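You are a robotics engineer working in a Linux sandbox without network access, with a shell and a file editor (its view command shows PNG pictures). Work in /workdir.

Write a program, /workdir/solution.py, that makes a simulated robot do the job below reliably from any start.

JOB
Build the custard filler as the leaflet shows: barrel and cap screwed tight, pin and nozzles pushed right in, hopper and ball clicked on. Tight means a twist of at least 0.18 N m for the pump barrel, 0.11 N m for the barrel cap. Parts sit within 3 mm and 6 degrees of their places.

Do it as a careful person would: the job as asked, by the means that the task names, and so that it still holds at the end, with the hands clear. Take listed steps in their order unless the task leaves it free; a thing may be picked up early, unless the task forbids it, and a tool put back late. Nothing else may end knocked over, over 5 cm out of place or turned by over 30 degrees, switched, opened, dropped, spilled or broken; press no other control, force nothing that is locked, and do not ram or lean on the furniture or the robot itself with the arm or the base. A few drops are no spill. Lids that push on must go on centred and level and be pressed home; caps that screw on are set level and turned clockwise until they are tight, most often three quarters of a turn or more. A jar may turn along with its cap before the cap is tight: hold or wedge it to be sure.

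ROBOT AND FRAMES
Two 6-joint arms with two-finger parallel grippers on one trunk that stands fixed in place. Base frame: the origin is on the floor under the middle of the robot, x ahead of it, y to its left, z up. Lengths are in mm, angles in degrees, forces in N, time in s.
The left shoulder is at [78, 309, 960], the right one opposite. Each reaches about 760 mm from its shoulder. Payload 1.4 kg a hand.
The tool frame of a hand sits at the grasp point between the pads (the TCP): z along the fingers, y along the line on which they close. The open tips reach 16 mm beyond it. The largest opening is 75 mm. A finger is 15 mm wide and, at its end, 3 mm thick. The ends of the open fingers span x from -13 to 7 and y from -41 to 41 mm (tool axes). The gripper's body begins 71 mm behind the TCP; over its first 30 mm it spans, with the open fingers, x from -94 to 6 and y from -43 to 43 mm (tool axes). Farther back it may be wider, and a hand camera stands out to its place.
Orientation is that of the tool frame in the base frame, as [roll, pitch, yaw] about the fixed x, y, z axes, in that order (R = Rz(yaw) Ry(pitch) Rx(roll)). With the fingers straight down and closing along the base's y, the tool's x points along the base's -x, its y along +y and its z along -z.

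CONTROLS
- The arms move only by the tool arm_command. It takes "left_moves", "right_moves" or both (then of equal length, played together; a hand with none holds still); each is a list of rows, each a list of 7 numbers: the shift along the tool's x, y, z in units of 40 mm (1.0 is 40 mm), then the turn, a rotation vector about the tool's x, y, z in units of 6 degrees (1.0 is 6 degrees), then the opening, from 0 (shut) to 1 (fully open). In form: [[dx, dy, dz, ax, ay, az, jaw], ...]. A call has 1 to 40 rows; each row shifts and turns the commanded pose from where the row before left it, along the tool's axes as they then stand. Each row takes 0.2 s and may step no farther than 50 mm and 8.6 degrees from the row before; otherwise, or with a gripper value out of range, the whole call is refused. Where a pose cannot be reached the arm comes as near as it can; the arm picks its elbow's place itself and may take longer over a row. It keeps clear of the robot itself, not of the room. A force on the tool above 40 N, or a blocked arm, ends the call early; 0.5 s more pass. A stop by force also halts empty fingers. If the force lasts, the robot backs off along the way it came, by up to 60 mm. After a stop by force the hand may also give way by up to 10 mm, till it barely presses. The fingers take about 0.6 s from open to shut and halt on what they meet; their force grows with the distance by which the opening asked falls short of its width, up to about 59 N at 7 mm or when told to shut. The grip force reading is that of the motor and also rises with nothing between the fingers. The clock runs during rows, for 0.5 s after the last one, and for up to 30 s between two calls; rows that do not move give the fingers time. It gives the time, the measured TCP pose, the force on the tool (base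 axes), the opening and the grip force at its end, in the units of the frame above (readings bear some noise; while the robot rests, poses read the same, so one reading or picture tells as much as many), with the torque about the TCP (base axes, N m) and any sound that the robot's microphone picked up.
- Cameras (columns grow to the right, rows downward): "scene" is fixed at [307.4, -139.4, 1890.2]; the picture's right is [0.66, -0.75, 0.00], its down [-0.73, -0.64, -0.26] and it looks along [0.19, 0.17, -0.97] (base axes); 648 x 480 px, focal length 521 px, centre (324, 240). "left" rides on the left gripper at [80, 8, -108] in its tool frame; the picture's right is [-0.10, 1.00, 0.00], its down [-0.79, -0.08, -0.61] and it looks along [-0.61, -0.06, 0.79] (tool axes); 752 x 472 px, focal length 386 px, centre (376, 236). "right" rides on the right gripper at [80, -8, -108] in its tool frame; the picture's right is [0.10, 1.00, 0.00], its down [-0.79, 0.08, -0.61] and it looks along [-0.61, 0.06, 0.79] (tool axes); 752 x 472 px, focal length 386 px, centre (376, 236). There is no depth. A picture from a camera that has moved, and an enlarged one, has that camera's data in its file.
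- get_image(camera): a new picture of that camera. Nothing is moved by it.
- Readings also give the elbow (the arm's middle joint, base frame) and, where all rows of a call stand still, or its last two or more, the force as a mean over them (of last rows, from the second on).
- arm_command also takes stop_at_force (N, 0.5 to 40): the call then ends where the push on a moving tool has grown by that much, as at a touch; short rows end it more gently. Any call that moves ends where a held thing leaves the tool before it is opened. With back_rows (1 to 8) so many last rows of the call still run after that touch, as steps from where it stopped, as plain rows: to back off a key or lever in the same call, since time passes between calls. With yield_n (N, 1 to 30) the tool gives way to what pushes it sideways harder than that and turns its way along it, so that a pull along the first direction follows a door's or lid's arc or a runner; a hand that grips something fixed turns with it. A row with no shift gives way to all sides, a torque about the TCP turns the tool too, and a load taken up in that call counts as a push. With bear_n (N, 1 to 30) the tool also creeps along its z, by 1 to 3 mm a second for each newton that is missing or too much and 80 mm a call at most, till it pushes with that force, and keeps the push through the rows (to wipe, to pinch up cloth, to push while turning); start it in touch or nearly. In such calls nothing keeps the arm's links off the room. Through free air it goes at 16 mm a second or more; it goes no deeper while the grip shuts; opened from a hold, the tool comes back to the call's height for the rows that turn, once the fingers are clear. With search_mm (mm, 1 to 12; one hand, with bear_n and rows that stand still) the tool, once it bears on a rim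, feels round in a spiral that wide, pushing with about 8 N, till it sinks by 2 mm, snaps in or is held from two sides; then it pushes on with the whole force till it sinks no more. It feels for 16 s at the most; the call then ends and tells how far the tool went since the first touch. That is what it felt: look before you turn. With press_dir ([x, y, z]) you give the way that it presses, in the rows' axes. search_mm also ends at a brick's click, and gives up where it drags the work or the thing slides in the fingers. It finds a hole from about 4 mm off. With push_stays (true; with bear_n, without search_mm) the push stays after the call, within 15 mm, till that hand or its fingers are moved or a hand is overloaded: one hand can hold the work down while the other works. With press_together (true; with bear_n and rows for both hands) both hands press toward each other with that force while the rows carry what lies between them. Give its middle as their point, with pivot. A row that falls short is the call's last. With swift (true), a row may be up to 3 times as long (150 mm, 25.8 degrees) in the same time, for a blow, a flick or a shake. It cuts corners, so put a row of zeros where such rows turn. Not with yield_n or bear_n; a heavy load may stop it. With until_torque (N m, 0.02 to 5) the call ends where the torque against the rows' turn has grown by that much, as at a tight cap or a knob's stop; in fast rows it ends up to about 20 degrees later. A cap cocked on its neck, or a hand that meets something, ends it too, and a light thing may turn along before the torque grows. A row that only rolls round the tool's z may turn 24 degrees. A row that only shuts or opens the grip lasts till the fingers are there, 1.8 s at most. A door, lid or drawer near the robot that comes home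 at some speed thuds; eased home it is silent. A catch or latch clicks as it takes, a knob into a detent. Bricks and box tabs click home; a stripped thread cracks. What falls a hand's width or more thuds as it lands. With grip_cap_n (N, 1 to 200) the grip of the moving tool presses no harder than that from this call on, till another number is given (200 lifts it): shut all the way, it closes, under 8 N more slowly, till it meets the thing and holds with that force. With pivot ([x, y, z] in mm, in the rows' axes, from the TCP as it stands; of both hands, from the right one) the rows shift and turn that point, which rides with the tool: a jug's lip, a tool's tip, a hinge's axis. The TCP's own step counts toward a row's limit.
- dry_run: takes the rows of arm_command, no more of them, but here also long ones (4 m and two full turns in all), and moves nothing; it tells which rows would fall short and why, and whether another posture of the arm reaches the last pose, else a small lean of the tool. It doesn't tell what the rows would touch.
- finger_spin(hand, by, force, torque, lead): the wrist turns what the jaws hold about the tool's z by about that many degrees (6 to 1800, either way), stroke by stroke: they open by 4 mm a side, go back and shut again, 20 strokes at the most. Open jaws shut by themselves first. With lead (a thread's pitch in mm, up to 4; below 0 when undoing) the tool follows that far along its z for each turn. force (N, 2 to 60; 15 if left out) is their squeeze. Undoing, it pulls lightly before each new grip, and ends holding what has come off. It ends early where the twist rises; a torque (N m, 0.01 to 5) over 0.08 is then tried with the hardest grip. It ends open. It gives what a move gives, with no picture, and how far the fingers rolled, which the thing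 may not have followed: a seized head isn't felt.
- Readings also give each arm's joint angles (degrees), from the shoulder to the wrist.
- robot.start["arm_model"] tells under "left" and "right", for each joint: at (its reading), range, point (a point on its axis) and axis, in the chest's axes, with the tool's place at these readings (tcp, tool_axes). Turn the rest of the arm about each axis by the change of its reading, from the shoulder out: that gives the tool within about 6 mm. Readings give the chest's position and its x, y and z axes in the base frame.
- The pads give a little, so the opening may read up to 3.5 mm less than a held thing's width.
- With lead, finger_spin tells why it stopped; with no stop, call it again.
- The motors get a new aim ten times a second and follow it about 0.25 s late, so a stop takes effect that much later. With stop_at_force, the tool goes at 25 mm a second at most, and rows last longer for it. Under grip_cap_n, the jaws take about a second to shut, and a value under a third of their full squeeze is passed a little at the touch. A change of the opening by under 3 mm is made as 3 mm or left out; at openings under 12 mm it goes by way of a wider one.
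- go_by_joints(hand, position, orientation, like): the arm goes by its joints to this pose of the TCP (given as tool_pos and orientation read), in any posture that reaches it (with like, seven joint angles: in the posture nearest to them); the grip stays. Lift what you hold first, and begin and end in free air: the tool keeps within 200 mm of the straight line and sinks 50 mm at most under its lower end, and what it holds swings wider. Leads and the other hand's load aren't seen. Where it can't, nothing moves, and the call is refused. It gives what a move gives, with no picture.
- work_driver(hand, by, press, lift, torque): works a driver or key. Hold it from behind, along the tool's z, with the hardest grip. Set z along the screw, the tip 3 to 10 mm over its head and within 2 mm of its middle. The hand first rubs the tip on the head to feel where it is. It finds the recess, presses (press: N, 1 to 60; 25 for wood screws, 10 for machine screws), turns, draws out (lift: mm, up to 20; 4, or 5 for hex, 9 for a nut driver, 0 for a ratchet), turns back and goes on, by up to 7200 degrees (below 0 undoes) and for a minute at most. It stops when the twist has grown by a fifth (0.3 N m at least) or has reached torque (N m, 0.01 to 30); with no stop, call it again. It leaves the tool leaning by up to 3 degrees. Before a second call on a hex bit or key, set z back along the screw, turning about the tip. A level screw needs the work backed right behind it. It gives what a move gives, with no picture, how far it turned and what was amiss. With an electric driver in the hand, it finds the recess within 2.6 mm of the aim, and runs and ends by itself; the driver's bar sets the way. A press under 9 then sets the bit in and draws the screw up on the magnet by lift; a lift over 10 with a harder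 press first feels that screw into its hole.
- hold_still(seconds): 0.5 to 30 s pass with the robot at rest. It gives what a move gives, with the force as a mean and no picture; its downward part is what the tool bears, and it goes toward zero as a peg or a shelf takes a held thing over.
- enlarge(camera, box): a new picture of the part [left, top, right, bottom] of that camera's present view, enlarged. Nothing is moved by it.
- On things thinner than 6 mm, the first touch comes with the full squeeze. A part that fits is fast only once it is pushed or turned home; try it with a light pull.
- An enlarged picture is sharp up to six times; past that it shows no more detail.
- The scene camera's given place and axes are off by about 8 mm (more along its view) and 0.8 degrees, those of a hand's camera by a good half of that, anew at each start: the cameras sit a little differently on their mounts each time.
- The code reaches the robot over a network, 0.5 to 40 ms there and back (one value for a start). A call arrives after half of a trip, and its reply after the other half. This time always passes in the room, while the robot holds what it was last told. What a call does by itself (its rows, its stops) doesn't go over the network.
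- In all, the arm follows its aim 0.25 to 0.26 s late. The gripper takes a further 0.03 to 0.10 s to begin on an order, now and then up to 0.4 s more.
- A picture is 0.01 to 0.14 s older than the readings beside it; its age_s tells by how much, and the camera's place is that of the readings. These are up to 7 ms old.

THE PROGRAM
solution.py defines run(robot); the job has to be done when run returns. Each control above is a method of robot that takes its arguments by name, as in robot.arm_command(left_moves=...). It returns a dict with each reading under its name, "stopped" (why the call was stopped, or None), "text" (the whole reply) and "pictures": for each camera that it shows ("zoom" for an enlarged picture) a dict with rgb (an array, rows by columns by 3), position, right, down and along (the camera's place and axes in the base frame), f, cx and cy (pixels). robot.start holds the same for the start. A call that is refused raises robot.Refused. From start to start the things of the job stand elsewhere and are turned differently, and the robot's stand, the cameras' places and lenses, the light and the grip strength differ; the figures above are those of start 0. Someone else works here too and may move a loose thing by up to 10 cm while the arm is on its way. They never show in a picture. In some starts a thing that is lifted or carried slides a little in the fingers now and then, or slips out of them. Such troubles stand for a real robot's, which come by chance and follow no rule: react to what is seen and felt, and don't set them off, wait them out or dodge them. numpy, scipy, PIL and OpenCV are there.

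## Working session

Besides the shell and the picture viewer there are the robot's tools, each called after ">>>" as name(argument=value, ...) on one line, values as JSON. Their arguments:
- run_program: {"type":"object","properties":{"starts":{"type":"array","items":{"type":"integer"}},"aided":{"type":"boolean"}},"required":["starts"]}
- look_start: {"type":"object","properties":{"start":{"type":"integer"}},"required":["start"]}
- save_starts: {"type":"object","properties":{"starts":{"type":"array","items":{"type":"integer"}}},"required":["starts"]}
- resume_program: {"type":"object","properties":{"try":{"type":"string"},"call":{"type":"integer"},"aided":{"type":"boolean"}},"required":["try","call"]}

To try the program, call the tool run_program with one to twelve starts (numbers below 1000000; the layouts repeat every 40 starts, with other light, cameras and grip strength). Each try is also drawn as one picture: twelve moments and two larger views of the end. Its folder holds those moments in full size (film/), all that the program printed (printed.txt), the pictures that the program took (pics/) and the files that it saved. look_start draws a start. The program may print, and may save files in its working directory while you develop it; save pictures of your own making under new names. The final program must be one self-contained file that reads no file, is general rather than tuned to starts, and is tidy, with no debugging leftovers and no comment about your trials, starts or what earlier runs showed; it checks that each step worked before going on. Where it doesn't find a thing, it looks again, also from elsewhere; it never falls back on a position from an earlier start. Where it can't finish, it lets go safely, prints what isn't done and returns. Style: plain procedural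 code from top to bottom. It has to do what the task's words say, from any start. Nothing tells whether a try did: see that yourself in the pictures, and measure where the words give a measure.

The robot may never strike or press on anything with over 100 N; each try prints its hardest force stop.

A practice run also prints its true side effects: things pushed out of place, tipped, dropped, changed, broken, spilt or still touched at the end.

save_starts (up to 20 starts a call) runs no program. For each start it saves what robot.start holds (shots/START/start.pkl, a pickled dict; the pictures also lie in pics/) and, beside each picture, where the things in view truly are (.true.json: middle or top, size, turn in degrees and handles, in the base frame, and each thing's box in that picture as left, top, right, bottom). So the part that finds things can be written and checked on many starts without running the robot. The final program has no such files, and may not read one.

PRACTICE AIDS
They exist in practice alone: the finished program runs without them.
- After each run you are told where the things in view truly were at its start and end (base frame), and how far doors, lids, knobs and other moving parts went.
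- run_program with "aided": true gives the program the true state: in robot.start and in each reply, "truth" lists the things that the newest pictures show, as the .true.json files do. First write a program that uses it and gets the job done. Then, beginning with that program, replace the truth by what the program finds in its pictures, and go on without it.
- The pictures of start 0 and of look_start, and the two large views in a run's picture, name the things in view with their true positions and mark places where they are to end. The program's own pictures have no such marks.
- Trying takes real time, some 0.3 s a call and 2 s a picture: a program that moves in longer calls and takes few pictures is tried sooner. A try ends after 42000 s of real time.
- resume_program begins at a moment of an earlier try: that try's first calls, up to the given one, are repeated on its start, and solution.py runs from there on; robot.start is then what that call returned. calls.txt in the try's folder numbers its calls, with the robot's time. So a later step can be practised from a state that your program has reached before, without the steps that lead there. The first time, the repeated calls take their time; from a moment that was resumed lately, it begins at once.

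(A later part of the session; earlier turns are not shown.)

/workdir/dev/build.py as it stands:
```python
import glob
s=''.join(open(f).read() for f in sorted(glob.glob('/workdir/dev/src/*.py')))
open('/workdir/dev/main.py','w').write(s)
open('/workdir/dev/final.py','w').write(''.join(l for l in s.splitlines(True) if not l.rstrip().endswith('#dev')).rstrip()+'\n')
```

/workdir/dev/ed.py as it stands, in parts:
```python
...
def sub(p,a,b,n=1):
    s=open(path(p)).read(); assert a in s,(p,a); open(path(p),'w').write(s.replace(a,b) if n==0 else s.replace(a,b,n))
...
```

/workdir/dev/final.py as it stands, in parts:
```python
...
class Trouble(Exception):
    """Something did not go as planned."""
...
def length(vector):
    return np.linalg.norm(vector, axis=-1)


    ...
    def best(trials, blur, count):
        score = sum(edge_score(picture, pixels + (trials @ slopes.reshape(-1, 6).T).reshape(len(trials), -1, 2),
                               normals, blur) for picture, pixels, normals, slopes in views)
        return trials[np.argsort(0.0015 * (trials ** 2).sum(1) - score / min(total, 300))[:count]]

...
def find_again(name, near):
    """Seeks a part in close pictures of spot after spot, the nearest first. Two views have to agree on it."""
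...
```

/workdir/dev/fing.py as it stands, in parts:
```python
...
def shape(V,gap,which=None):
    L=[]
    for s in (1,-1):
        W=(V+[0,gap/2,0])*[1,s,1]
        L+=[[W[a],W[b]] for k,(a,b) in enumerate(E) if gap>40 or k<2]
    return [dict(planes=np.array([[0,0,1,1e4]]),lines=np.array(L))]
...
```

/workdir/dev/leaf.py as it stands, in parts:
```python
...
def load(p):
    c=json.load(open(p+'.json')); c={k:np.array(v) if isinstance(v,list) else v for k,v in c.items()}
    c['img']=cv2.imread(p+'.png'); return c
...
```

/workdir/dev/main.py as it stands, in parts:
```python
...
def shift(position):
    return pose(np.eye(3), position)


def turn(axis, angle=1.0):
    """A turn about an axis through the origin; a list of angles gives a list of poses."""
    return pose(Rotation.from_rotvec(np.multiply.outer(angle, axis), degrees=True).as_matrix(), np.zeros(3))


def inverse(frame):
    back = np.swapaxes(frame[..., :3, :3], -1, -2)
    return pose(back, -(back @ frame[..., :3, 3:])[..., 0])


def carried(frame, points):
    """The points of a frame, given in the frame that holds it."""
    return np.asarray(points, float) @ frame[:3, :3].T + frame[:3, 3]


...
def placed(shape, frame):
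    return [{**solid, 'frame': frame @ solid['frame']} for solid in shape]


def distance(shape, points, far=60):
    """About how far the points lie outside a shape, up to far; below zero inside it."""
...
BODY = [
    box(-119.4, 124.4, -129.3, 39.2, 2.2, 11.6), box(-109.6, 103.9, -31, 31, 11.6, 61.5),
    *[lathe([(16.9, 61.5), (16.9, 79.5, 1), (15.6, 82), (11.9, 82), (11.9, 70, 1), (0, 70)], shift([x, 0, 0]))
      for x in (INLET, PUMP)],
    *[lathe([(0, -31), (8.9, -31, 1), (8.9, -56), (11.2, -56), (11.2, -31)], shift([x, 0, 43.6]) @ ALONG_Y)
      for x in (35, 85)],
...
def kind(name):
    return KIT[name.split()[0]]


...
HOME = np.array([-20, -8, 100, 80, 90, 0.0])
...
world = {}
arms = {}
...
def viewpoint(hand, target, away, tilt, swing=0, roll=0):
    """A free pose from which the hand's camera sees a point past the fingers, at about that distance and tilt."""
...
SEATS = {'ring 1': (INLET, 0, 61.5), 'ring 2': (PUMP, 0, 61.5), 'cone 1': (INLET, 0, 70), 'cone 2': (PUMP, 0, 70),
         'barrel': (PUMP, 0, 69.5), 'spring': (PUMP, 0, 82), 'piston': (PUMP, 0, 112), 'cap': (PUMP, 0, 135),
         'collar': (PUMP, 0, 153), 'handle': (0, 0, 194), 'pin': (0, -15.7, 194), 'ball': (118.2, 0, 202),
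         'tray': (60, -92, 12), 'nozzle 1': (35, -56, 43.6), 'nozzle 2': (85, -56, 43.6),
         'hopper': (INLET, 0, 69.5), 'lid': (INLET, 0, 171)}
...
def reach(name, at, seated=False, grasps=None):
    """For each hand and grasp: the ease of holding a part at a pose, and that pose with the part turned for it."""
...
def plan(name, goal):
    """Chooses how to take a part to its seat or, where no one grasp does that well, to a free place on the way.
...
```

View /workdir/runs/092_start30/film.png

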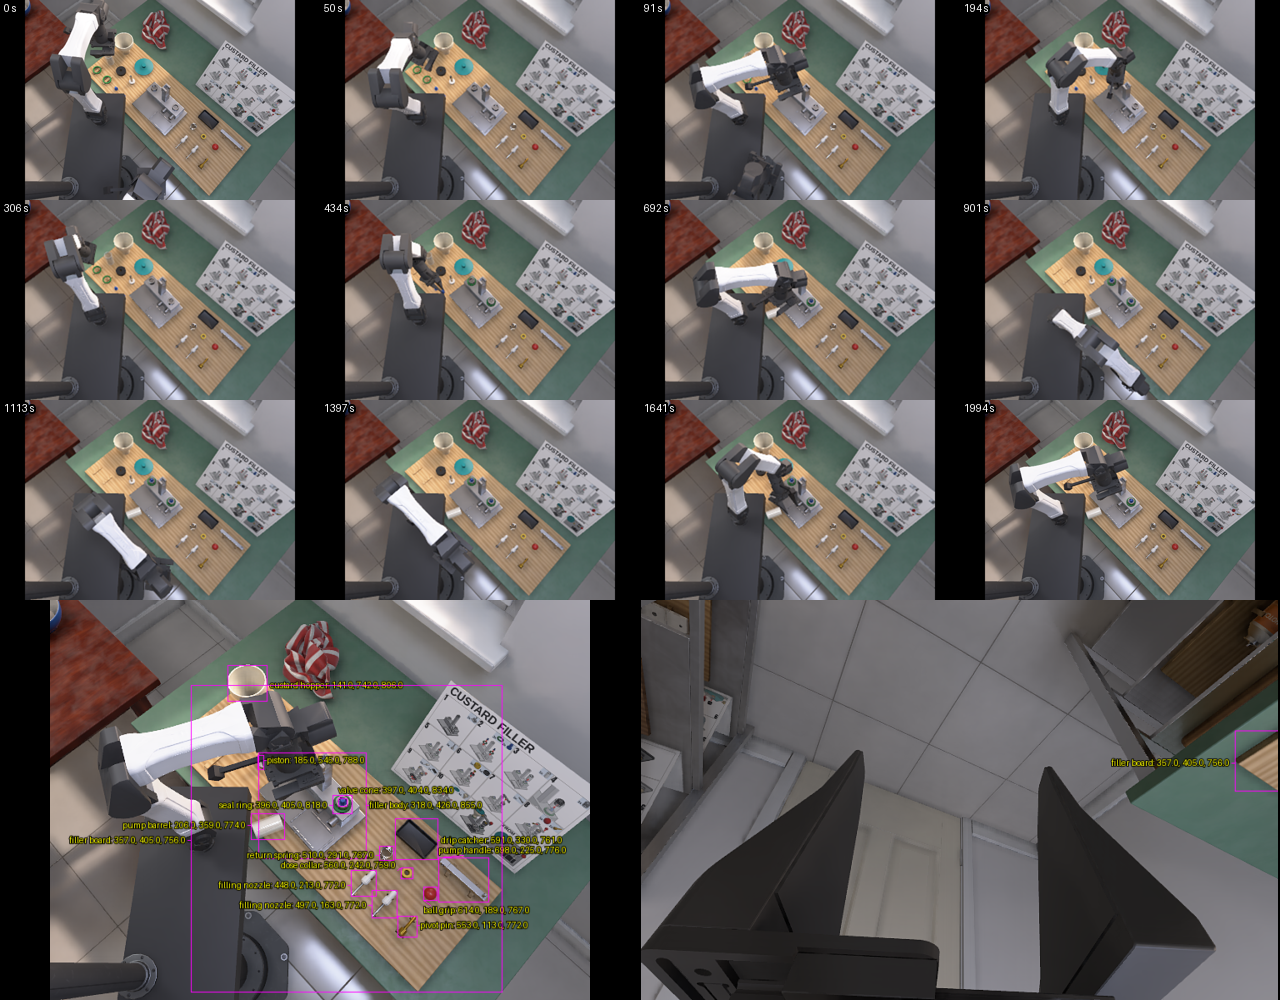

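```bash
cd /workdir/runs/092_start30; ls; ls film; ls pics | wc -l; wc -l calls.txt; head -5 calls.txt; grep -n -i "thud\|left the tool\|stopped" calls.txt | head -20
```

```text
calls.txt
film
film.png
pics
printed.txt
solution.py
00_0s.png
01_50s.png
02_91s.png
03_194s.png
04_306s.png
05_434s.png
06_692s.png
07_901s.png
08_1113s.png
09_1397s.png
10_1641s.png
11_1994s.png
936
1415 calls.txt
1 1.4 s go_by_joints
2 2.9 s go_by_joints
3 2.9 s get_image
4 7.6 s enlarge
5 9.8 s arm_command
```

```bash
cd /workdir/runs/092_start30; awk '$2>520 && $2<720' calls.txt | awk '{printf "%s:%s:%s ", $1,$2,substr($4,1,3)}'; echo; ls pics | sed -n '1,6p'; ls pics/*.png | awk -F/ '{print $2}' | tr '\n' ' ' | cut -c1-3000
```

```text
408:520.6:arm 409:521.6:hol 410:521.6:get 411:521.6:enl 412:524.7:arm 413:525.8:arm 414:527.0:arm 415:528.0:hol 416:528.0:get 417:528.0:enl 418:529.6:arm 419:531.1:arm 420:532.2:hol 421:532.2:get 422:532.2:enl 423:533.5:arm 424:534.2:arm 425:535.1:arm 426:536.6:arm 427:537.6:hol 428:537.6:get 429:537.6:enl 430:539.4:arm 431:546.2:arm 432:547.2:hol 433:547.2:get 434:548.5:arm 435:549.6:arm 436:550.6:hol 437:550.6:get 438:552.1:arm 439:553.0:arm 440:553.7:arm 441:555.4:arm 442:556.8:arm 443:557.8:hol 444:557.8:enl 445:563.4:arm 446:564.1:arm 447:564.8:go_ 448:565.5:arm 449:566.7:arm 450:568.2:arm 451:569.4:arm 452:573.8:arm 453:574.8:hol 454:574.8:enl 455:574.8:get 456:578.4:arm 457:579.4:hol 458:579.4:enl 459:579.4:get 460:584.3:arm 461:585.3:hol 462:585.4:enl 463:585.4:get 464:589.5:arm 465:590.5:hol 466:590.5:enl 467:590.5:get 468:621.6:arm 469:625.8:arm 470:626.8:hol 471:626.8:get 472:628.6:arm 473:630.8:arm 474:631.8:hol 475:631.8:enl 476:631.8:get 477:635.6:arm 478:636.6:hol 479:636.6:enl 480:636.7:get 481:641.2:arm 482:642.2:hol 483:642.2:enl 484:642.2:get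 485:646.2:arm 486:647.2:hol 487:647.2:enl 488:647.2:get 489:651.0:arm 490:652.0:hol 491:652.0:enl 492:652.0:get 493:657.6:arm 494:658.6:hol 495:658.6:enl 496:658.6:get 497:662.0:arm 498:663.0:hol 499:663.0:enl 500:663.0:get 501:667.4:arm 502:668.4:hol 503:668.4:enl 504:668.4:get 505:672.7:arm 506:673.7:hol 507:673.7:enl 508:673.7:get 509:677.9:arm 510:678.9:hol 511:678.9:enl 512:678.9:get 513:683.4:arm 514:684.4:hol 515:684.4:enl 516:684.4:get 517:691.3:arm 518:692.4:hol 519:692.4:enl 520:692.4:get 521:697.3:arm 522:698.3:hol 523:698.4:enl 524:698.4:get 525:702.4:arm 526:703.4:hol 527:703.4:enl 528:703.4:get 529:708.2:arm 530:709.2:hol 531:709.2:enl 532:709.3:get 533:713.8:arm 534:714.8:hol 535:714.8:enl 536:714.8:get 537:718.8:arm 538:719.8:hol 539:719.8:enl 540:719.8:get 
000_left.json
000_left.png
000_right.json
000_right.png
000_scene.json
000_scene.png
000_left.png 000_right.png 000_scene.png 003_scene.png 004_zoom.png 010_left.png 016_left.png 022_left.png 028_left.png 034_left.png 040_left.png 046_left.png 052_left.png 059_left.png 066_left.png 074_right.png 080_right.png 086_right.png 091_zoom.png 092_left.png 096_zoom.png 097_left.png 1000_left.png 1003_zoom.png 1004_left.png 1007_zoom.png 1008_left.png 100_zoom.png 1011_zoom.png 1012_left.png 1015_zoom.png 1016_left.png 1019_zoom.png 101_left.png 1020_left.png 1023_zoom.png 1024_left.png 1027_zoom.png 1028_left.png 1031_zoom.png 1032_left.png 1035_zoom.png 1036_left.png 1039_zoom.png 1040_left.png 1043_zoom.png 1044_left.png 1048_zoom.png 1049_right.png 1054_zoom.png 1055_left.png 1058_zoom.png 1059_left.png 1062_zoom.png 1063_left.png 1066_zoom.png 1067_left.png 106_left.png 1070_zoom.png 1071_left.png 1074_zoom.png 1075_left.png 1078_zoom.png 1079_left.png 107_zoom.png 1082_zoom.png 1083_left.png 1086_zoom.png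 1087_left.png 1090_zoom.png 1091_left.png 1094_zoom.png 1095_left.png 1098_zoom.png 1099_left.png 1102_zoom.png 1103_left.png 1106_zoom.png 1107_left.png 1111_zoom.png 1112_left.png 1115_zoom.png 1116_left.png 1119_zoom.png 1120_left.png 1123_zoom.png 1124_left.png 1127_zoom.png 1128_left.png 1131_zoom.png 1132_left.png 1135_zoom.png 1136_left.png 1139_zoom.png 113_left.png 1140_left.png 1144_left.png 1148_left.png 114_zoom.png 1153_left.png 1166_left.png 1173_left.png 1178_left.png 1182_left.png 1187_left.png 1198_left.png 1202_left.png 1213_left.png 1217_left.png 121_left.png 1228_left.png 122_zoom.png 1232_left.png 1244_left.png 1248_left.png 1262_left.png 1266_left.png 126_left.png 1277_left.png 127_zoom.png 1281_left.png 1292_left.png 1296_left.png 1307_left.png 130_left.png 1311_left.png 131_zoom.png 1323_left.png 1327_left.png 1338_left.png 1342_left.png 134_left.png 1353_left.png 1357_left.png 135_zoom.png 1371_left.png 1375_left.png 1386_left.png 1390_left.png 139_left.png 1401_left.png 1405_left.png 140_zoom.png 1417_left.png 1421_left.png 1432_left.png 1436_left.png 143_left.png 1447_left.png 144_zoom.png 1451_left.png 1462_left.png 1466_left.png 147_left.png 148_zoom.png 151_left.png 152_zoom.png 156_left.png 157_zoom.png 160_left.png 161_zoom.png 164_left.png 165_zoom.png 168_left.png 169_zoom.png 173_left.png 174_zoom.png 177_left.png 178_zoom.png 181_left.png 182_zoom.png 185_left.png 186_zoom.png 190_left.png 191_zoom.png 194_left.png 195_zoom.png 198_left.png 199_zoom.png 202_left.png 203_zoom.png 207_left.png 208_zoom.png 211_left.png 212_zoom.png 215_left.png 216_zoom.png 219_left.png 220_zoom.png 224_left.png 225_zoom.png 228_left.png 229_zoom.png 232_left.png 233_zoom.png 236_left.png 237_zoom.png 243_left.png 244_zoom.png 252_left.png 253_zoom.png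 259_left.png 260_zoom.png 268_left.png 269_zoom.png 274_left.png 275_zoom.png 283_left.png 287_left.png 294_zoom.png 298_left.png 299_zoom.png 304_left.png 305_zoom.png 311_left.png 312_zoom.png 318_left.png 319_zoom.png 323_left.png 327_left.png 335_zoom.png 338_lef
```

View /workdir/runs/092_start30/film/06_692s.png

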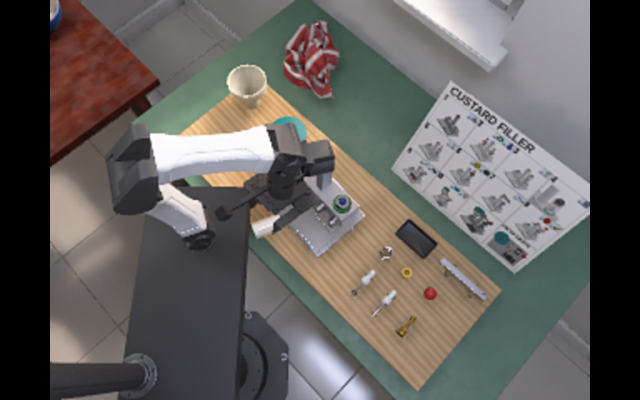

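```bash
cd /workdir/dev; cat > mont.py <<'E'
import sys,glob,cv2,numpy as np
run,cols,scale=sys.argv[1],int(sys.argv[2]),float(sys.argv[3])
r,s=run.split('.')
d='/workdir/runs/%03d_start%s/pics/'%(int(r),s)
ims=[]
for n in sys.argv[4:]:
    f=glob.glob(d+'%03d_*.png'%int(n))
    if not f: continue
    im=cv2.imread(f[0]); im=cv2.resize(im,(int(752*scale),int(472*scale)),interpolation=cv2.INTER_AREA)
    cv2.putText(im,f[0].split('/')[-1][:-4],(4,14),0,0.5,(0,255,255),1); ims.append(im)
while len(ims)%cols: ims.append(ims[0]*0)
cv2.imwrite('/workdir/view/m.png',np.vstack([np.hstack(ims[k:k+cols]) for k in range(0,len(ims),cols)]))
E
ls ../runs/092_start30/pics/*.png | awk -F/ '{print $5}' | sort -n | awk -F_ '$1>430 && $1<560' | tr '\n' ' '; python3 mont.py 92.30 3 0.55 433 437 444 454 455 458 459 462 466 471 475 479
```

```text
433_left.png 437_left.png 445_zoom.png 448_left.png 449_zoom.png 454_left.png 455_zoom.png 459_left.png 460_zoom.png 466_left.png 467_zoom.png 472_left.png 476_left.png 483_zoom.png 493_zoom.png 494_left.png 498_zoom.png 499_left.png 502_zoom.png 503_left.png 506_zoom.png 507_left.png 512_left.png 516_zoom.png 517_left.png 520_zoom.png 521_left.png 524_zoom.png 525_left.png 528_zoom.png 529_left.png 532_zoom.png 533_left.png 537_zoom.png 538_left.png 541_zoom.png 542_left.png 545_zoom.png 546_left.png 549_zoom.png 550_left.png 553_zoom.png 554_left.png 557_zoom.png 558_left.png 
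```

View /workdir/view/m.png

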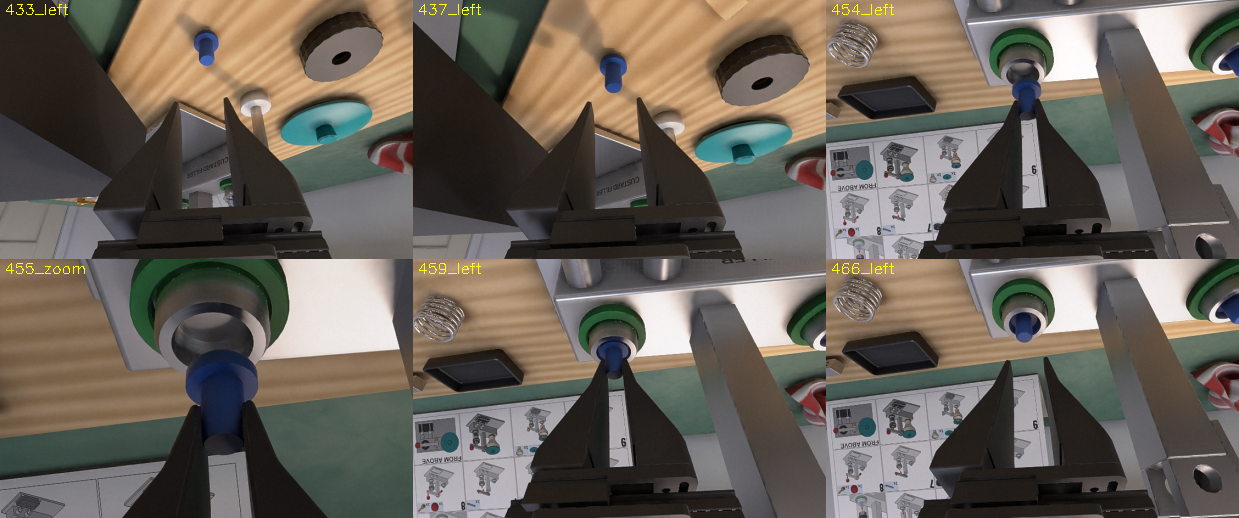

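```bash
cd /workdir/dev; python3 mont.py 92.30 3 0.55 472 476 483 493 494 498 502 506 512 516 520 524
```

```text
(no output)
```

View /workdir/view/m.png

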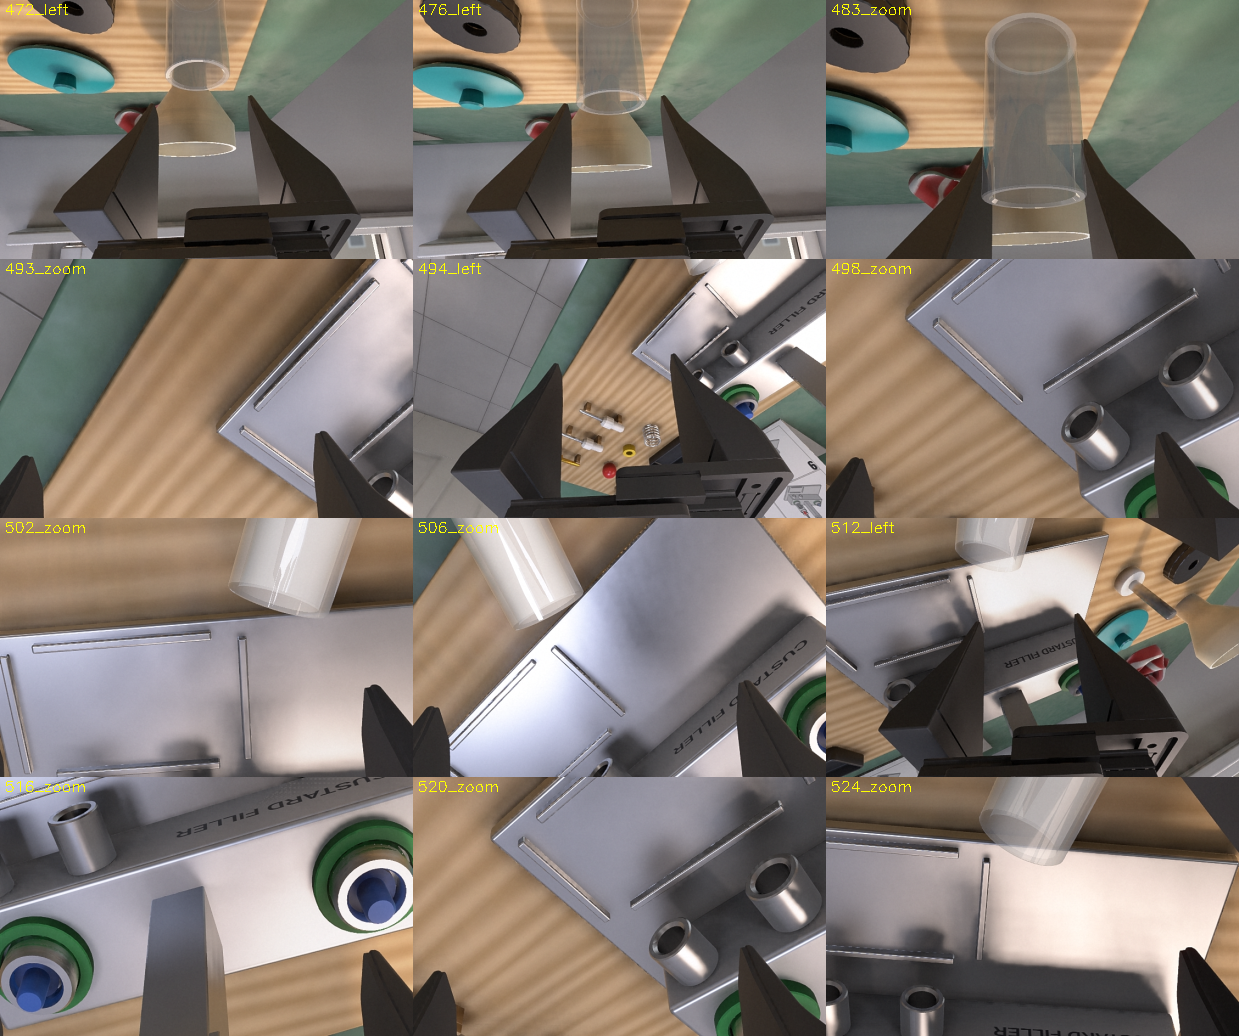

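```bash
cd /workdir/dev; ls ../runs/092_start30/pics/*.png | awk -F/ '{print $5}' | sort -n | awk -F_ '$1>1125' | tr '\n' ' '; python3 mont.py 92.30 3 0.55 1135 1139 1144 1148 1153 1166 1173 1178 1182 1187 1198 1202
```

```text
1127_zoom.png 1128_left.png 1131_zoom.png 1132_left.png 1135_zoom.png 1136_left.png 1139_zoom.png 1140_left.png 1144_left.png 1148_left.png 1153_left.png 1166_left.png 1173_left.png 1178_left.png 1182_left.png 1187_left.png 1198_left.png 1202_left.png 1213_left.png 1217_left.png 1228_left.png 1232_left.png 1244_left.png 1248_left.png 1262_left.png 1266_left.png 1277_left.png 1281_left.png 1292_left.png 1296_left.png 1307_left.png 1311_left.png 1323_left.png 1327_left.png 1338_left.png 1342_left.png 1353_left.png 1357_left.png 1371_left.png 1375_left.png 1386_left.png 1390_left.png 1401_left.png 1405_left.png 1417_left.png 1421_left.png 1432_left.png 1436_left.png 1447_left.png 1451_left.png 1462_left.png 1466_left.png 
```

View /workdir/view/m.png

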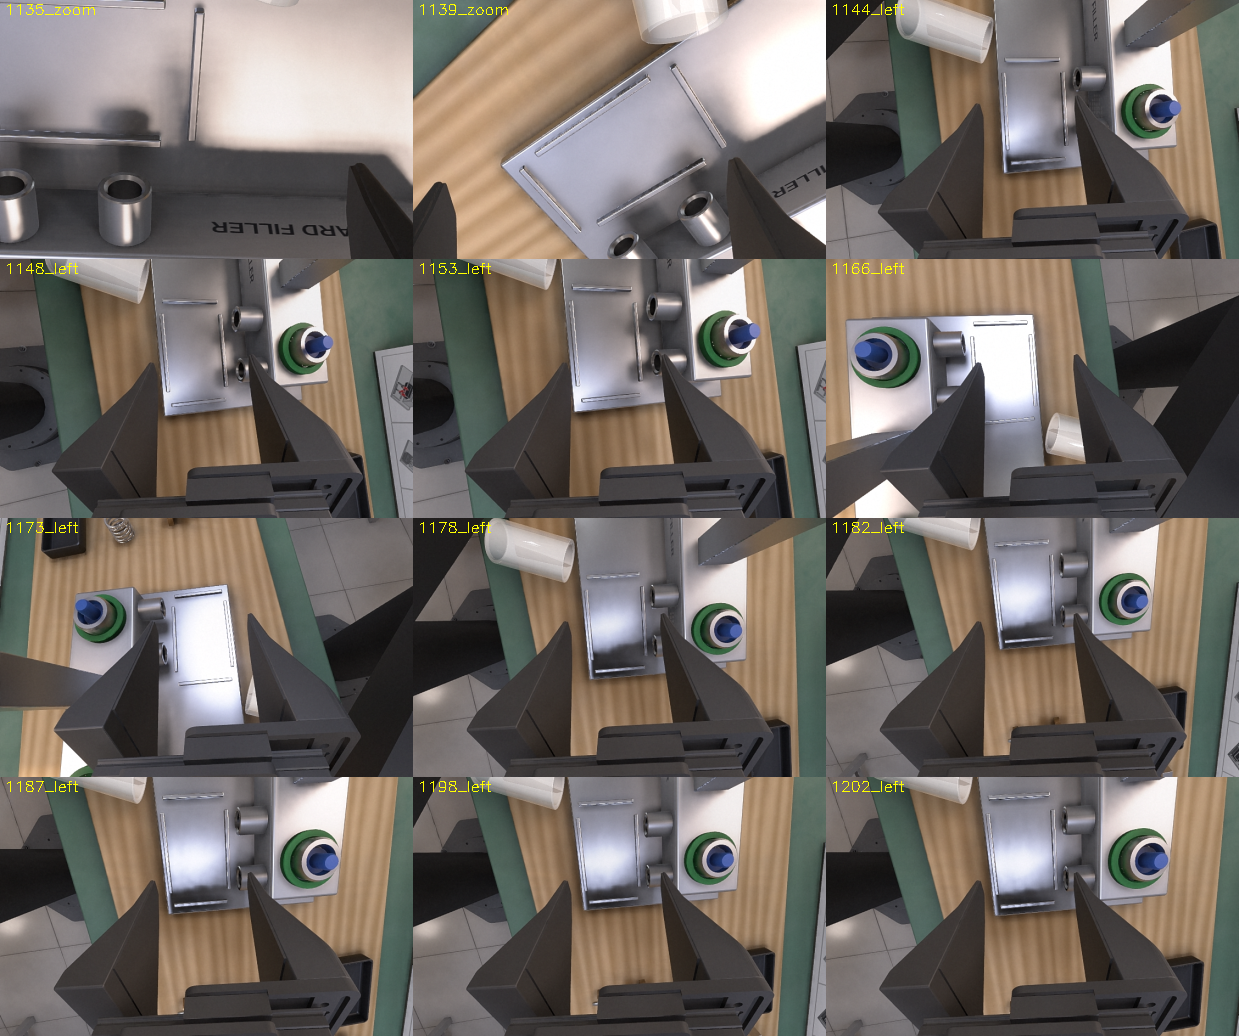

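```bash
cd /workdir/dev; ls -t *.py *.sh | head -60 | tr '\n' ' '; echo; cat st.py; cat go.py; nproc; free -g | head -2
```

```text
mont.py final.py main.py e2.py t67.py t66.py t65.py t64.py chk.py t63.py t62.py t61.py t60.py t59.py t58.py t57.py t56.py t55.py t54.py t53.py t52.py t51.py t50.py t49.py t48.py t47.py t46.py t45.py t44.py t43.py t42.py t41.py e1.py t39.py t34.py t40.py t38.py t37.py t36.py e.py t35.py t33.py t32.py t31.py t30.py t13.py t29.py t28.py t27.py t26.py t25.py t23.py wrap.py t24.py t22.py fallen.py t21.py go.py t20.py st.py 
"""load(run,call): put a saved state into main for offline tests"""
import pickle,numpy as np, main as m, dv
def load(run,call):
    w,a=pickle.load(open(dv.rundir(run)+'/state_%d.pkl'%call,'rb')); m.world.update(at_work=True); m.world.update(w); m.arms.update(a); m.log=print
"""go.py RUN CALL 'python code' : writes the dev solution (self-contained unless it resumes); go.py alone: the whole job"""
import sys, subprocess
subprocess.run(['python3','/workdir/dev/build.py'],check=True)
if len(sys.argv)==1: sys.argv+=['-','0','m.job_with_saves()']
res=None if sys.argv[1]=='-' else (int(sys.argv[1].split('.')[0]),int(sys.argv[2]))+tuple(sys.argv[1].split('.')[1:])
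body=''.join('    '+l+'\n' for l in sys.argv[3].split('\n'))
if sys.argv[3]=='m.job_with_saves()':
    body="    g=m.get_ready; m.get_ready=lambda:(g(),save('ready')); m.run(m.controls)\n"
main=open('/workdir/dev/main.py').read(); wrap=open('/workdir/dev/wrap.py').read().replace('import main as m, dv','import main as m')
open('/workdir/solution.py','w').write("import sys, types\nfor n,s in (('main',%r),('wrap',%r)):\n    sys.modules[n]=types.ModuleType(n); exec(compile(s,'/workdir/dev/'+n+'.py','exec'),sys.modules[n].__dict__)\nfrom wrap import *\nfrom main import *\nfrom wrap import log\ndef job():\n"%(main,wrap)+body+"def run(robot):\n    begin(robot,%r); guarded(job)\n"%(res,))
2
               total        used        free      shared  buff/cache   available
Mem:               3           0           3           0           0           3
```

```bash
cd /workdir/dev; cat wrap.py; cat fallen.py | head -60; cat ../runs/092_start30/pics/1144_left.json; ls ../runs/092_start30/pics | grep scene
```

```text
"""dev wrapper: logs calls, draws fits, saves state for resuming"""
import os, sys, pickle, time, traceback, glob, json
import numpy as np, cv2
import main as m, dv
class Rob:
    def __init__(s,robot,n=0): s.r=robot; s.start=robot.start; s.Refused=robot.Refused; s.n=n; s.t=robot.start.get('time',0); s.log=[]; s.truth=robot.start.get('truth')
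    def __getattr__(s,name):
        def f(**k):
            r=getattr(s.r,name)(**k)
            if name!='dry_run': s.n+=1
            s.t=r.get('time',s.t)
            if r.get('truth'): s.truth=r['truth']
            if r.get('stopped'): log('STOPPED',r['stopped'])
            for l in r.get('text','').split('\n'):
                if any(w in l for w in ('sound','hear','click','thud','crack','leant')): log('SOUND',l)
            for p in r.get('pictures',{}).values():
                p['n']=s.n
                if name in('get_image','enlarge'): os.makedirs('my',exist_ok=True); cv2.imwrite('my/%d.png'%s.n,p['rgb'][...,::-1],[cv2.IMWRITE_PNG_COMPRESSION,1])
            s.log.append((s.n,name,k,{a:b for a,b in r.items() if a!='pictures'}))
            return r
        return f
T0=time.time()
def log(*a):
    with open('dev.txt','a') as f: print('[%d %.0fs r%.0f]'%(m.controls.n,m.controls.t,time.time()-T0),*a,file=f)
def name_of(shape):
    return 'body' if shape is m.BODY else next((k for k,v in m.KIT.items() if v['shape'] is shape),'other')
def pretty(T): return m.untwist(T).round(1)
FITS=[]; quiet=[0]
def hook():
    fit=m.fit
    def fit2(pictures,shape,guess,frame,spread,blockers=()):
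        at,q=fit(pictures,shape,guess,frame,spread,blockers)
        if not quiet[0]:
            log('  fit',name_of(shape),[p.get('n') for p in pictures],'q %.2f'%q,'d',m.untwist(m.inverse(frame)@at@m.inverse(guess)@frame).round(1))
            FITS.append(([{k:v for k,v in p.items() if k in('n','f','cx','cy','pose','hand')} for p in pictures],name_of(shape),shape,guess,frame,spread,blockers,at,q))
        return at,q
    m.fit=fit2
    for fn in ('search','find_body'):
        def w(f,fn):
            def g(*a,**k):
                quiet[0]+=1
                try: r=f(*a,**k)
                finally: quiet[0]-=1
                log(' ',fn,a[1:2],'%.2f'%r[1],None if r[0] is None else pretty(m.inverse(m.world.get('board',np.eye(4)))@r[0]))
                if a and r[0] is not None and r[1]>0.5: FITS.append(([{k:v for k,v in p.items() if k in('n','f','cx','cy','pose','hand')} for p in a[0]],a[1],m.kind(a[1])['shape'],r[0],r[0],None,m.things([a[1]]),r[0],r[1]))
                return r
            return g
        setattr(m,fn,w(getattr(m,fn),fn))
    m.log=log; m.save=save; m.truth=truth; m.pretty=pretty
def save(tag):
    w={k:v for k,v in m.world.items() if k!='cameras'}; w['cameras']={c:{a:b for a,b in p.items() if a!='rgb'} for c,p in m.world['cameras'].items()}
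    pickle.dump((w,m.arms),open('state_%d.pkl'%m.controls.n,'wb')); log('STATE',tag)
def truth(*names):
    t={}
    for x in m.controls.truth or []: t.setdefault(x['name'],[]).append(x)
    if 'filler body' not in t: return
    b=t['filler body'][0]; B=m.shift(b['centre'])@m.turn(m.Z,b['yaw'])@m.shift([-2.5,45,-103])
    key={'tray':'drip','lid':'hopper top','ball':'ball'}
    names=[key.get(n.split()[0],n.split()[0]) for n in names]
    log('TRUTH body',b['centre'],b['yaw'],b['tilt'],[(x['name'],(m.carried(m.inverse(B),x['centre'])).round().astype(int).tolist(),round(x['yaw']-b['yaw']),x['tilt']) for n in t for x in t[n] if n!='filler body' and abs(m.carried(m.inverse(B),x['centre'])[0])<140 and (not names or any(w in n for w in names))])
def begin(robot,resume=None):
    m.controls=Rob(robot,resume[1] if resume else 0); hook()
    if resume:
        w,a=pickle.load(open(glob.glob('/workdir/runs/%03d_start%s/state_%d.pkl'%(resume[0],resume[2] if len(resume)>2 else '*',resume[1]))[0],'rb')); m.world.update(at_work=True,snaps=0,clicked=set(),cradles=[],body_lost=False,done=list(w['fitted']),body_in_scene=w['board']); m.world.update(w); m.arms.update(a); [(x.setdefault('stays',[]),x.setdefault('lean',np.eye(4))) for x in a.values()]; m.world['body']=m.twist(m.untwist(m.world['body']))
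def end():
    pickle.dump(FITS,open('fits.pkl','wb')); pickle.dump(m.controls.log,open('log.pkl','wb'))
def guarded(f):
    try: f()
    except Exception: log(traceback.format_exc()); print(traceback.format_exc()[-200:])
    finally: end()
NAMES={'ring':'seal ring','cone':'valve cone','barrel':'pump barrel','spring':'return spring','piston':'piston','cap':'barrel cap','collar':'dose collar','handle':'pump handle','pin':'pivot pin','ball':'ball grip','tray':'drip catcher','nozzle':'filling nozzle','hopper':'custard hopper','lid':'hopper top'}
def centre(name):
    p=m.outline(m.kind(name)['shape'],np.array([300.,200,100]),1)[0]; c=(p.min(0)+p.max(0))/2
    if name=='lid': c[2]=15
    return c
def verr_of(tr,name,at):
    """measured minus true centre, body frame; at is in the body frame"""
    b=[x for x in tr or [] if x['name']=='filler body']; c=[x for x in tr or [] if x['name']==NAMES[name.split()[0]]]
    if not b or not c: return ''
    B=m.shift(b[0]['centre'])@m.turn(m.Z,b[0]['yaw'])@m.shift([-2.5,45,-103])
    return min((m.carried(at,centre(name))-m.carried(m.inverse(B),x['centre']) for x in c),key=m.length).round(1)
def verr(name,at): return 'verr %s'%verr_of(m.controls.truth,name,at)
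m.verr=verr
def compare(name,tag):
    at=m.inverse(m.world['body'])@m.world['loose'][name]; tr=m.controls.truth or []
    c=[x for x in tr if x['name']==NAMES[name.split()[0]]]; p=m.carried(m.world['loose'][name],centre(name))
    c=min(c,key=lambda x:m.length(x['centre']-p),default=None); ax=m.world['loose'][name][:3,1 if m.kind(name)['axis'] is m.Y else 2]
    log('CMP',tag,name,'est',p.round(),'tilt',round(np.degrees(np.arccos(ax[2]))),'head',round(np.degrees(np.arctan2(ax[1],ax[0]))),'true',c and (c['centre'],c['tilt'],c['yaw']))
def drop_test(name,where,height,rescue=True):
    log('DROPTEST',name,where,height)
    try:
        hand,place=m.pick(name); arm=m.arms[hand]
        rng=np.random.default_rng(m.controls.n)
        spots=[m.carried(m.world['body'],[x,-80,0]) for x in (-60,-20,60,0)] if where=='plate' else sorted([p[:3,3] for p in m.free_places(name,yaws=(0,))],key=lambda p:m.length(p-m.held_pose(hand)[:3,3])+rng.random()*150)
        for s in spots:
            tool=m.shift(s+height*m.Z-m.held_pose(hand)[:3,3])@m.tool_of(hand); j=m.joints_for(hand,tool)
            if m.room_in_joints(j)>3 and m.clearance(hand,[j],arm['gap'],m.things(),m.load_of(hand))[0]>8: m.travel(hand,tool); break
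        near=m.carried(m.held_pose(hand),m.kind(name)['middle']); log('drop at',near.round())
        m.let_go(hand); save('dropped '+name)
        m.find_again(name,near); compare(name,'found'); save('found '+name)
        for k in range(4*rescue):
            hand,place=m.pick(name)
            if place is None: log('RESCUED',name,k); m.put_aside(hand); break
            m.set_down(hand,place); m.snap(hand); compare(name,'set')
    except Exception:
        log('FAILED',name,traceback.format_exc()[-300:]); save('failed')
        try:
            m.ease_off()
            for hand in m.SIDE:
                if m.arms[hand]['held']: m.let_go(hand)
        except Exception: log(traceback.format_exc()[-300:])
import st, sys, time, pickle, numpy as np, main as m, dv, cv2
from main import *
import wrap
def load(run,call,name):
    st.load(run,call); m.pretty=wrap.pretty
    L=pickle.load(open(dv.rundir(run)+'/log.pkl','rb')); files=dv.runpics(run); pics={}
    for n,fn,k,r in L:
        if 'left_tool_pos' in r and 'left_joint angles' in r: note(r)
        if fn=='get_image' and call<n<call+90 and k['camera']!='scene':
            h=k['camera']; c=world['cameras'][h]
            pics[n]=dict(f=c['f'],cx=c['cx'],cy=c['cy'],n=n,rgb=cv2.imread(files[n])[...,::-1].copy(),pose=eye_of(h),hand=placed(hand_shape(arms[h]['gap']),tool_of(h)))
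    for a in arms.values(): a['held']=None
    world['loose'].pop(name,None)
    return pics
def crop(p,name,at,r=70,size=330):
    im=dv.draw(p,[(kind(name)['shape'],at)],things([name])); c=project(p,carried(at,kind(name)['middle'])).astype(int).clip([r,r],[752-r,472-r])
    return cv2.resize(im[c[1]-r:c[1]+r,c[0]-r:c[0]+r],(size,size))[::-1,::-1]
{"position": [315.1, 307.0, 997.9], "right": [0.7796, 0.6153, 0.1173], "down": [0.6252, -0.7753, -0.0892], "along": [0.036, 0.1429, -0.9891], "f": 386.2, "cx": 376.0, "cy": 236.0, "age_s": 0.099}000_scene.json
000_scene.png
003_scene.json
003_scene.png
```

```bash
cd /workdir/dev; cat > w30.py <<'E'
import numpy as np, main as m, st, wrap, time
from main import *
def world30(which='end'):
    import glob
    f=sorted(glob.glob('/workdir/runs/091_start90/state_*.pkl'),key=lambda s:int(s.split('_')[-1][:-4]))[0]
    st.load('91.90',int(f.split('_')[-1][:-4])); m.pretty=wrap.pretty
    old=world['board']; board=shift([338,389,855])@turn(Z,-44)@shift([-2.5,45,-103])
    T=board@inverse(old)
    world['loose']={k:T@v for k,v in world['loose'].items()}; world['cradles']=placed(world['cradles'],T)
    world['board']=board; world['body']=shift([318,426,855])@turn(Z,-48)@shift([-2.5,45,-103])
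    for h,a in arms.items():
        a['offsets']=0*a['offsets']; a['joints']=a['read']=a['aim']=HOME.copy(); a['home']=True
    for k in ('ring 1','ring 2','cone 1','cone 2'): del world['loose'][k]; world['fitted'][k]=shift(SEATS[k])
if __name__=='__main__':
    world30()
    print({k:v[:3,3].round().tolist() for k,v in world['loose'].items()})
    for yaw in (-68,22):
        lie=shift([206,359,752])@turn(Z,yaw)@kind('barrel')['lies'][1]
        lie=shift(([206,359,0]-carried(lie,[0,0,37.5]))*[1,1,0])@lie
        print('axis',lie[:3,2].round(2), 'board',carried(inverse(world['board']),carried(lie,[0,0,37.5])).round(), 'gap to body',distance(placed(BODY,world['body']),carried(lie,kind('barrel')['edges'])).min())
        world['loose'].pop('barrel',None)
        print([viewpoint('left',np.array([206,359,774.]),*v) is not None for v in ((250,15,0),(250,35,25),(250,35,-25),(300,22,12),(250,0,0),(250,-15,0),(250,15,60),(250,15,-60),(250,15,90),(250,15,-90),(250,15,180))])
        world['loose']['barrel']=lie
        t=time.time(); r=plan('barrel',world['body']@shift(SEATS['barrel'])); print(r is not None, time.time()-t, reach('barrel',lie,grasps=kind('barrel')['rescues'])[0].max())
E
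python3 w30.py
```

```text
Traceback (most recent call last):
  File "/workdir/dev/w30.py", line 1, in <module>
    import numpy as np, main as m, st, wrap, time
  File "/workdir/dev/st.py", line 2, in <module>
    import pickle,numpy as np, main as m, dv
  File "/workdir/dev/dv.py", line 3, in <module>
    from mont import mont
  File "/workdir/dev/mont.py", line 2, in <module>
    run,cols,scale=sys.argv[1],int(sys.argv[2]),float(sys.argv[3])
                   ~~~~~~~~^^^
IndexError: list index out of range
```

```bash
cd /workdir/dev; mv mont.py pm.py; grep -n "mont(" *.py | cut -c1-200 | head -8; ls __pycache__ | grep mont; cat show.py; cat dv.py | head -40
```

```text
ba.py:61:        ims=[draw(p,[(body(d),cams[k],o)]) for p,k,o in views if int(p['name'][:3]) in sel]; mont(ims,2,'/workdir/view/m.png')
ba2.py:57:    mont(ims[:15],3,'/workdir/view/m.png',0.8)
ba3.py:12:mont([draw(p,[(S,cams[k],o)])[::-1,::-1] for p,k,o in views if int(p['name'][:3]) in (6,7,15,16,46,60,66,93,100)],3,'/workdir/view/m.png',0.85)
body0.py:28:    mont(ims[:12],3,'/workdir/view/m.png',0.85)
col.py:27:mont(ims,3,'../view/m.png',0.85)
fing.py:49:    mont([draw(p,[(shape(V,g),cams[k],[])])[::-1,::-1] for p,k,g in [views[i] for i in (0,1,8,9,11,15)]],3,'../view/m.png',0.85)
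montf.py:9:mont(ims,int(sys.argv[2]),'/workdir/view/m.png',float(sys.argv[3]))
show.py:18:mont(ims,int(sys.argv[2]),'/workdir/view/m.png',float(sys.argv[3]))
mont.cpython-313.pyc
"""show.py RUN COLS SCALE n1 n2 ... : pictures with the fits drawn"""
from dv import *
import sys,glob,pickle,os
run=rundir(sys.argv[1])
F=pickle.load(open(run+'/fits.pkl','rb')); ims=[]
files=sorted(f for f in glob.glob(run+'/pics/*.png') if '/000_' not in f)
log=pickle.load(open(run+'/log.pkl','rb')); ns=[l[0] for l in log if l[1] in('get_image','enlarge')]
files={n:run+'/my/%d.png'%n for n in ns}
for a in sys.argv[4:]:
    n=int(a.rstrip('r')); im=cv2.imread(files[n]); last={}
    for pics,name,shape,guess,frame,spread,bl,at,q in F:
        for p in pics:
            if p['n']==n and name!='other': last[name,tuple((at[:3,3]/25).round())]=(dict(p,rgb=im[...,::-1].copy()),shape,at,bl)
    if not a.endswith('r'):
        for p,shape,at,bl in last.values(): im=draw(p,[(shape,at)],bl,im)
    if im.shape[1]==752: im=im[::-1,::-1].copy()
    cv2.putText(im,str(n),(4,20),0,0.7,(0,255,255),2); ims.append(im)
mont(ims,int(sys.argv[2]),'/workdir/view/m.png',float(sys.argv[3]))
"""dev helpers on top of main"""
import cv2, numpy as np, main as m
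from mont import mont
np.set_printoptions(precision=2,suppress=True,linewidth=200)
def draw(pic,items,blockers=(),im=None):
    im=np.ascontiguousarray(pic['rgb'][...,::-1]).copy() if im is None else im
    for shape,T in items:
        P,u,n=m.visible_edges(pic,m.placed(shape,T),list(blockers),5)
        if not len(P): continue
        d,w=m.match(pic,u,n,1.0)
        for p,ww in zip(u,w): cv2.circle(im,(int(p[0]*16),int(p[1]*16)),14,(0,255,0) if ww>0.5 else (0,0,255),-1,cv2.LINE_AA,4)
    return im
import glob, pickle
def rundir(a):
    a=str(a).split('.'); return glob.glob('/workdir/runs/%03d_start%s'%(int(a[0]),a[1] if len(a)>1 else '*'))[0]
def runpics(a):
    run=rundir(a)
    if glob.glob(run+'/my'): return {int(f.split('/')[-1][:-4]):f for f in glob.glob(run+'/my/*.png')}
    files=sorted(f for f in glob.glob(run+'/pics/*.png') if '/000_' not in f)
    log=pickle.load(open(run+'/log.pkl','rb')); ns=[l[0] for l in log if l[1] in('get_image','enlarge')]
    return dict(zip(ns,files[len(files)-len(ns):]))
def full(p,files): return dict(p,rgb=cv2.imread(files[p['n']])[...,::-1].copy())
```

```bash
cd /workdir/dev; cat > mont.py <<'E'
import cv2, numpy as np
def mont(ims,cols,path,scale=1.0):
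    h=max(i.shape[0] for i in ims); w=max(i.shape[1] for i in ims)
    ims=[np.pad(i,((0,h-i.shape[0]),(0,w-i.shape[1]),(0,0))) for i in ims]
    while len(ims)%cols: ims.append(ims[0]*0)
    im=np.vstack([np.hstack(ims[k:k+cols]) for k in range(0,len(ims),cols)])
    cv2.imwrite(path,cv2.resize(im,None,fx=scale,fy=scale,interpolation=cv2.INTER_AREA))
E
python3 w30.py
```

```text
{'hopper': [135.0, 741.0, 749.0], 'lid': [244.0, 638.0, 748.0], 'tray': [593.0, 331.0, 750.0], 'handle': [669.0, 272.0, 769.0], 'cap': [114.0, 609.0, 750.0], 'ball': [619.0, 189.0, 750.0], 'collar': [563.0, 241.0, 751.0], 'pin': [548.0, 104.0, 772.0], 'nozzle 1': [514.0, 175.0, 772.0], 'nozzle 2': [462.0, 224.0, 772.0], 'piston': [179.0, 546.0, 752.0], 'spring': [515.0, 293.0, 752.0], 'barrel': [49.0, 670.0, 749.0]}
axis [-0.93 -0.37  0.  ] board [ -72. -158.   22.] gap to body 1.8532215929193967
[False, False, False, False, False, False, False, False, True, False, False]
False 63.58590626716614 -1.0
axis [ 0.37 -0.93  0.  ] board [ -72. -158.   22.] gap to body 10.353904476055561
[False, False, False, False, False, False, False, False, True, False, False]
False 63.64045453071594 -1.0
```

```bash
cd /workdir/dev; grep -n "def find_again" -A 28 src/e_looking.py | cut -c1-150; grep -n "cannot be taken up" -B4 src/g_handling.py
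```

```text
250:def find_again(name, near):
251-    """Seeks a part in close pictures of spot after spot, the nearest first. Two views have to agree on it."""
252-    world['loose'].pop(name, None)
253-    mind_unseen()
254-    spots = carried(world['board'], np.mgrid[-495:530:113, -230:131:90, 10:11].reshape(3, -1).T)
255-    spots = np.vstack([[*near[:2], spots[0, 2]], spots])
256-    ways, best = ((250, 15, 0), (250, 35, 25), (250, 35, -25)), (None, 0.5)
257-    for count, (spot, k) in enumerate(sorted(itertools.product(spots, range(3)),
258-                                             key=lambda look: length(look[0] - spots[0]) + 140 * look[1])[:70]):
259-        pictures = look_at(spot, *ways[k])
260-        at, worth = search(pictures, name, True)
261-        if worth > best[1]:
262-            middle = carried(at, kind(name)['middle'])
263-            other_ways = ways[k - 1], ways[k - 2], (300, 22, 12), (300, 22, -12)
264-            more = next(filter(None, (look_at(middle, *way) for way in other_ways)), [])
265-            results = [confirm(views_of(pictures + more, name), name, guess, 8)
266-                       for guess in (at, search(more, name, True)[0])
267-                       if guess is not None and length(carried(guess, kind(name)['middle']) - middle) < 25]
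268-            best = max([best] + [(at, worth * (1 if more else 0.85)) for at, worth in results],
269-                       key=lambda result: result[1])
270-            log('  candidate', name, count, round(worth, 2), [round(result[1], 2) for result in results])  #dev
271-        if best[1] > max(0.59 if kind(name)['opaque'] else 0.51, 0.66 - 0.015 * count):
272-            break
273-    world['unseen'] = []
274-    if best[0] is None:
275-        raise Trouble('the %s is not to be found' % name)
276-    world['loose'][name] = best[0]
277-
278-
84-            if holding(hand):
85-                descend(hand, low)
86-        open_jaw(hand, part['width'] + 18)
87-        glide(hand, shift(35 * Z) @ tool_of(hand))
88:    raise Trouble('the %s cannot be taken up' % name)
```

```bash
cd /workdir/dev; python3 - <<'E'
from ed import sub
sub('e_looking.py', '''def find_again(name, near):
    """Seeks a part in close pictures of spot after spot, the nearest first. Two views have to agree on it."""
''', '''def find_again(name, near, doubted=None):
    """Seeks a part in close pictures of spot after spot, the nearest first. Two views have to agree on it.

    A doubted pose only stands if the part is found nowhere else.
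    """
''')
sub('e_looking.py', "(250, 35, -25)), (None, 0.5)", "(250, 35, -25)), (doubted, 0.5)")
sub('e_looking.py', "        if worth > best[1]:\n            middle = carried(at, kind(name)['middle'])\n",
 "        middle = near if at is None else carried(at, kind(name)['middle'])\n        if worth > best[1] and (doubted is None or length(middle - near) > 25):\n")
sub('g_handling.py', "    raise Trouble('the %s cannot be taken up' % name)", "    find_again(name, carried(world['loose'][name], part['middle']), world['loose'][name])\n    raise Trouble('the %s cannot be taken up' % name)")
E
python3 go.py; grep -n "def find_again" -A 32 final.py
```

```text
1105:def find_again(name, near, doubted=None):
1106-    """Seeks a part in close pictures of spot after spot, the nearest first. Two views have to agree on it.
1107-
1108-    A doubted pose only stands if the part is found nowhere else.
1109-    """
1110-    world['loose'].pop(name, None)
1111-    mind_unseen()
1112-    spots = carried(world['board'], np.mgrid[-495:530:113, -230:131:90, 10:11].reshape(3, -1).T)
1113-    spots = np.vstack([[*near[:2], spots[0, 2]], spots])
1114-    ways, best = ((250, 15, 0), (250, 35, 25), (250, 35, -25)), (doubted, 0.5)
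1115-    for count, (spot, k) in enumerate(sorted(itertools.product(spots, range(3)),
1116-                                             key=lambda look: length(look[0] - spots[0]) + 140 * look[1])[:70]):
1117-        pictures = look_at(spot, *ways[k])
1118-        at, worth = search(pictures, name, True)
1119-        middle = near if at is None else carried(at, kind(name)['middle'])
1120-        if worth > best[1] and (doubted is None or length(middle - near) > 25):
1121-            other_ways = ways[k - 1], ways[k - 2], (300, 22, 12), (300, 22, -12)
1122-            more = next(filter(None, (look_at(middle, *way) for way in other_ways)), [])
1123-            results = [confirm(views_of(pictures + more, name), name, guess, 8)
1124-                       for guess in (at, search(more, name, True)[0])
1125-                       if guess is not None and length(carried(guess, kind(name)['middle']) - middle) < 25]
1126-            best = max([best] + [(at, worth * (1 if more else 0.85)) for at, worth in results],
1127-                       key=lambda result: result[1])
1128-        if best[1] > max(0.59 if kind(name)['opaque'] else 0.51, 0.66 - 0.015 * count):
1129-            break
1130-    world['unseen'] = []
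1131-    if best[0] is None:
1132-        raise Trouble('the %s is not to be found' % name)
1133-    world['loose'][name] = best[0]
1134-
1135-
1136-def get_ready():
1137-    """Finds the body, calibrates both arms on it, and finds the parts."""
```

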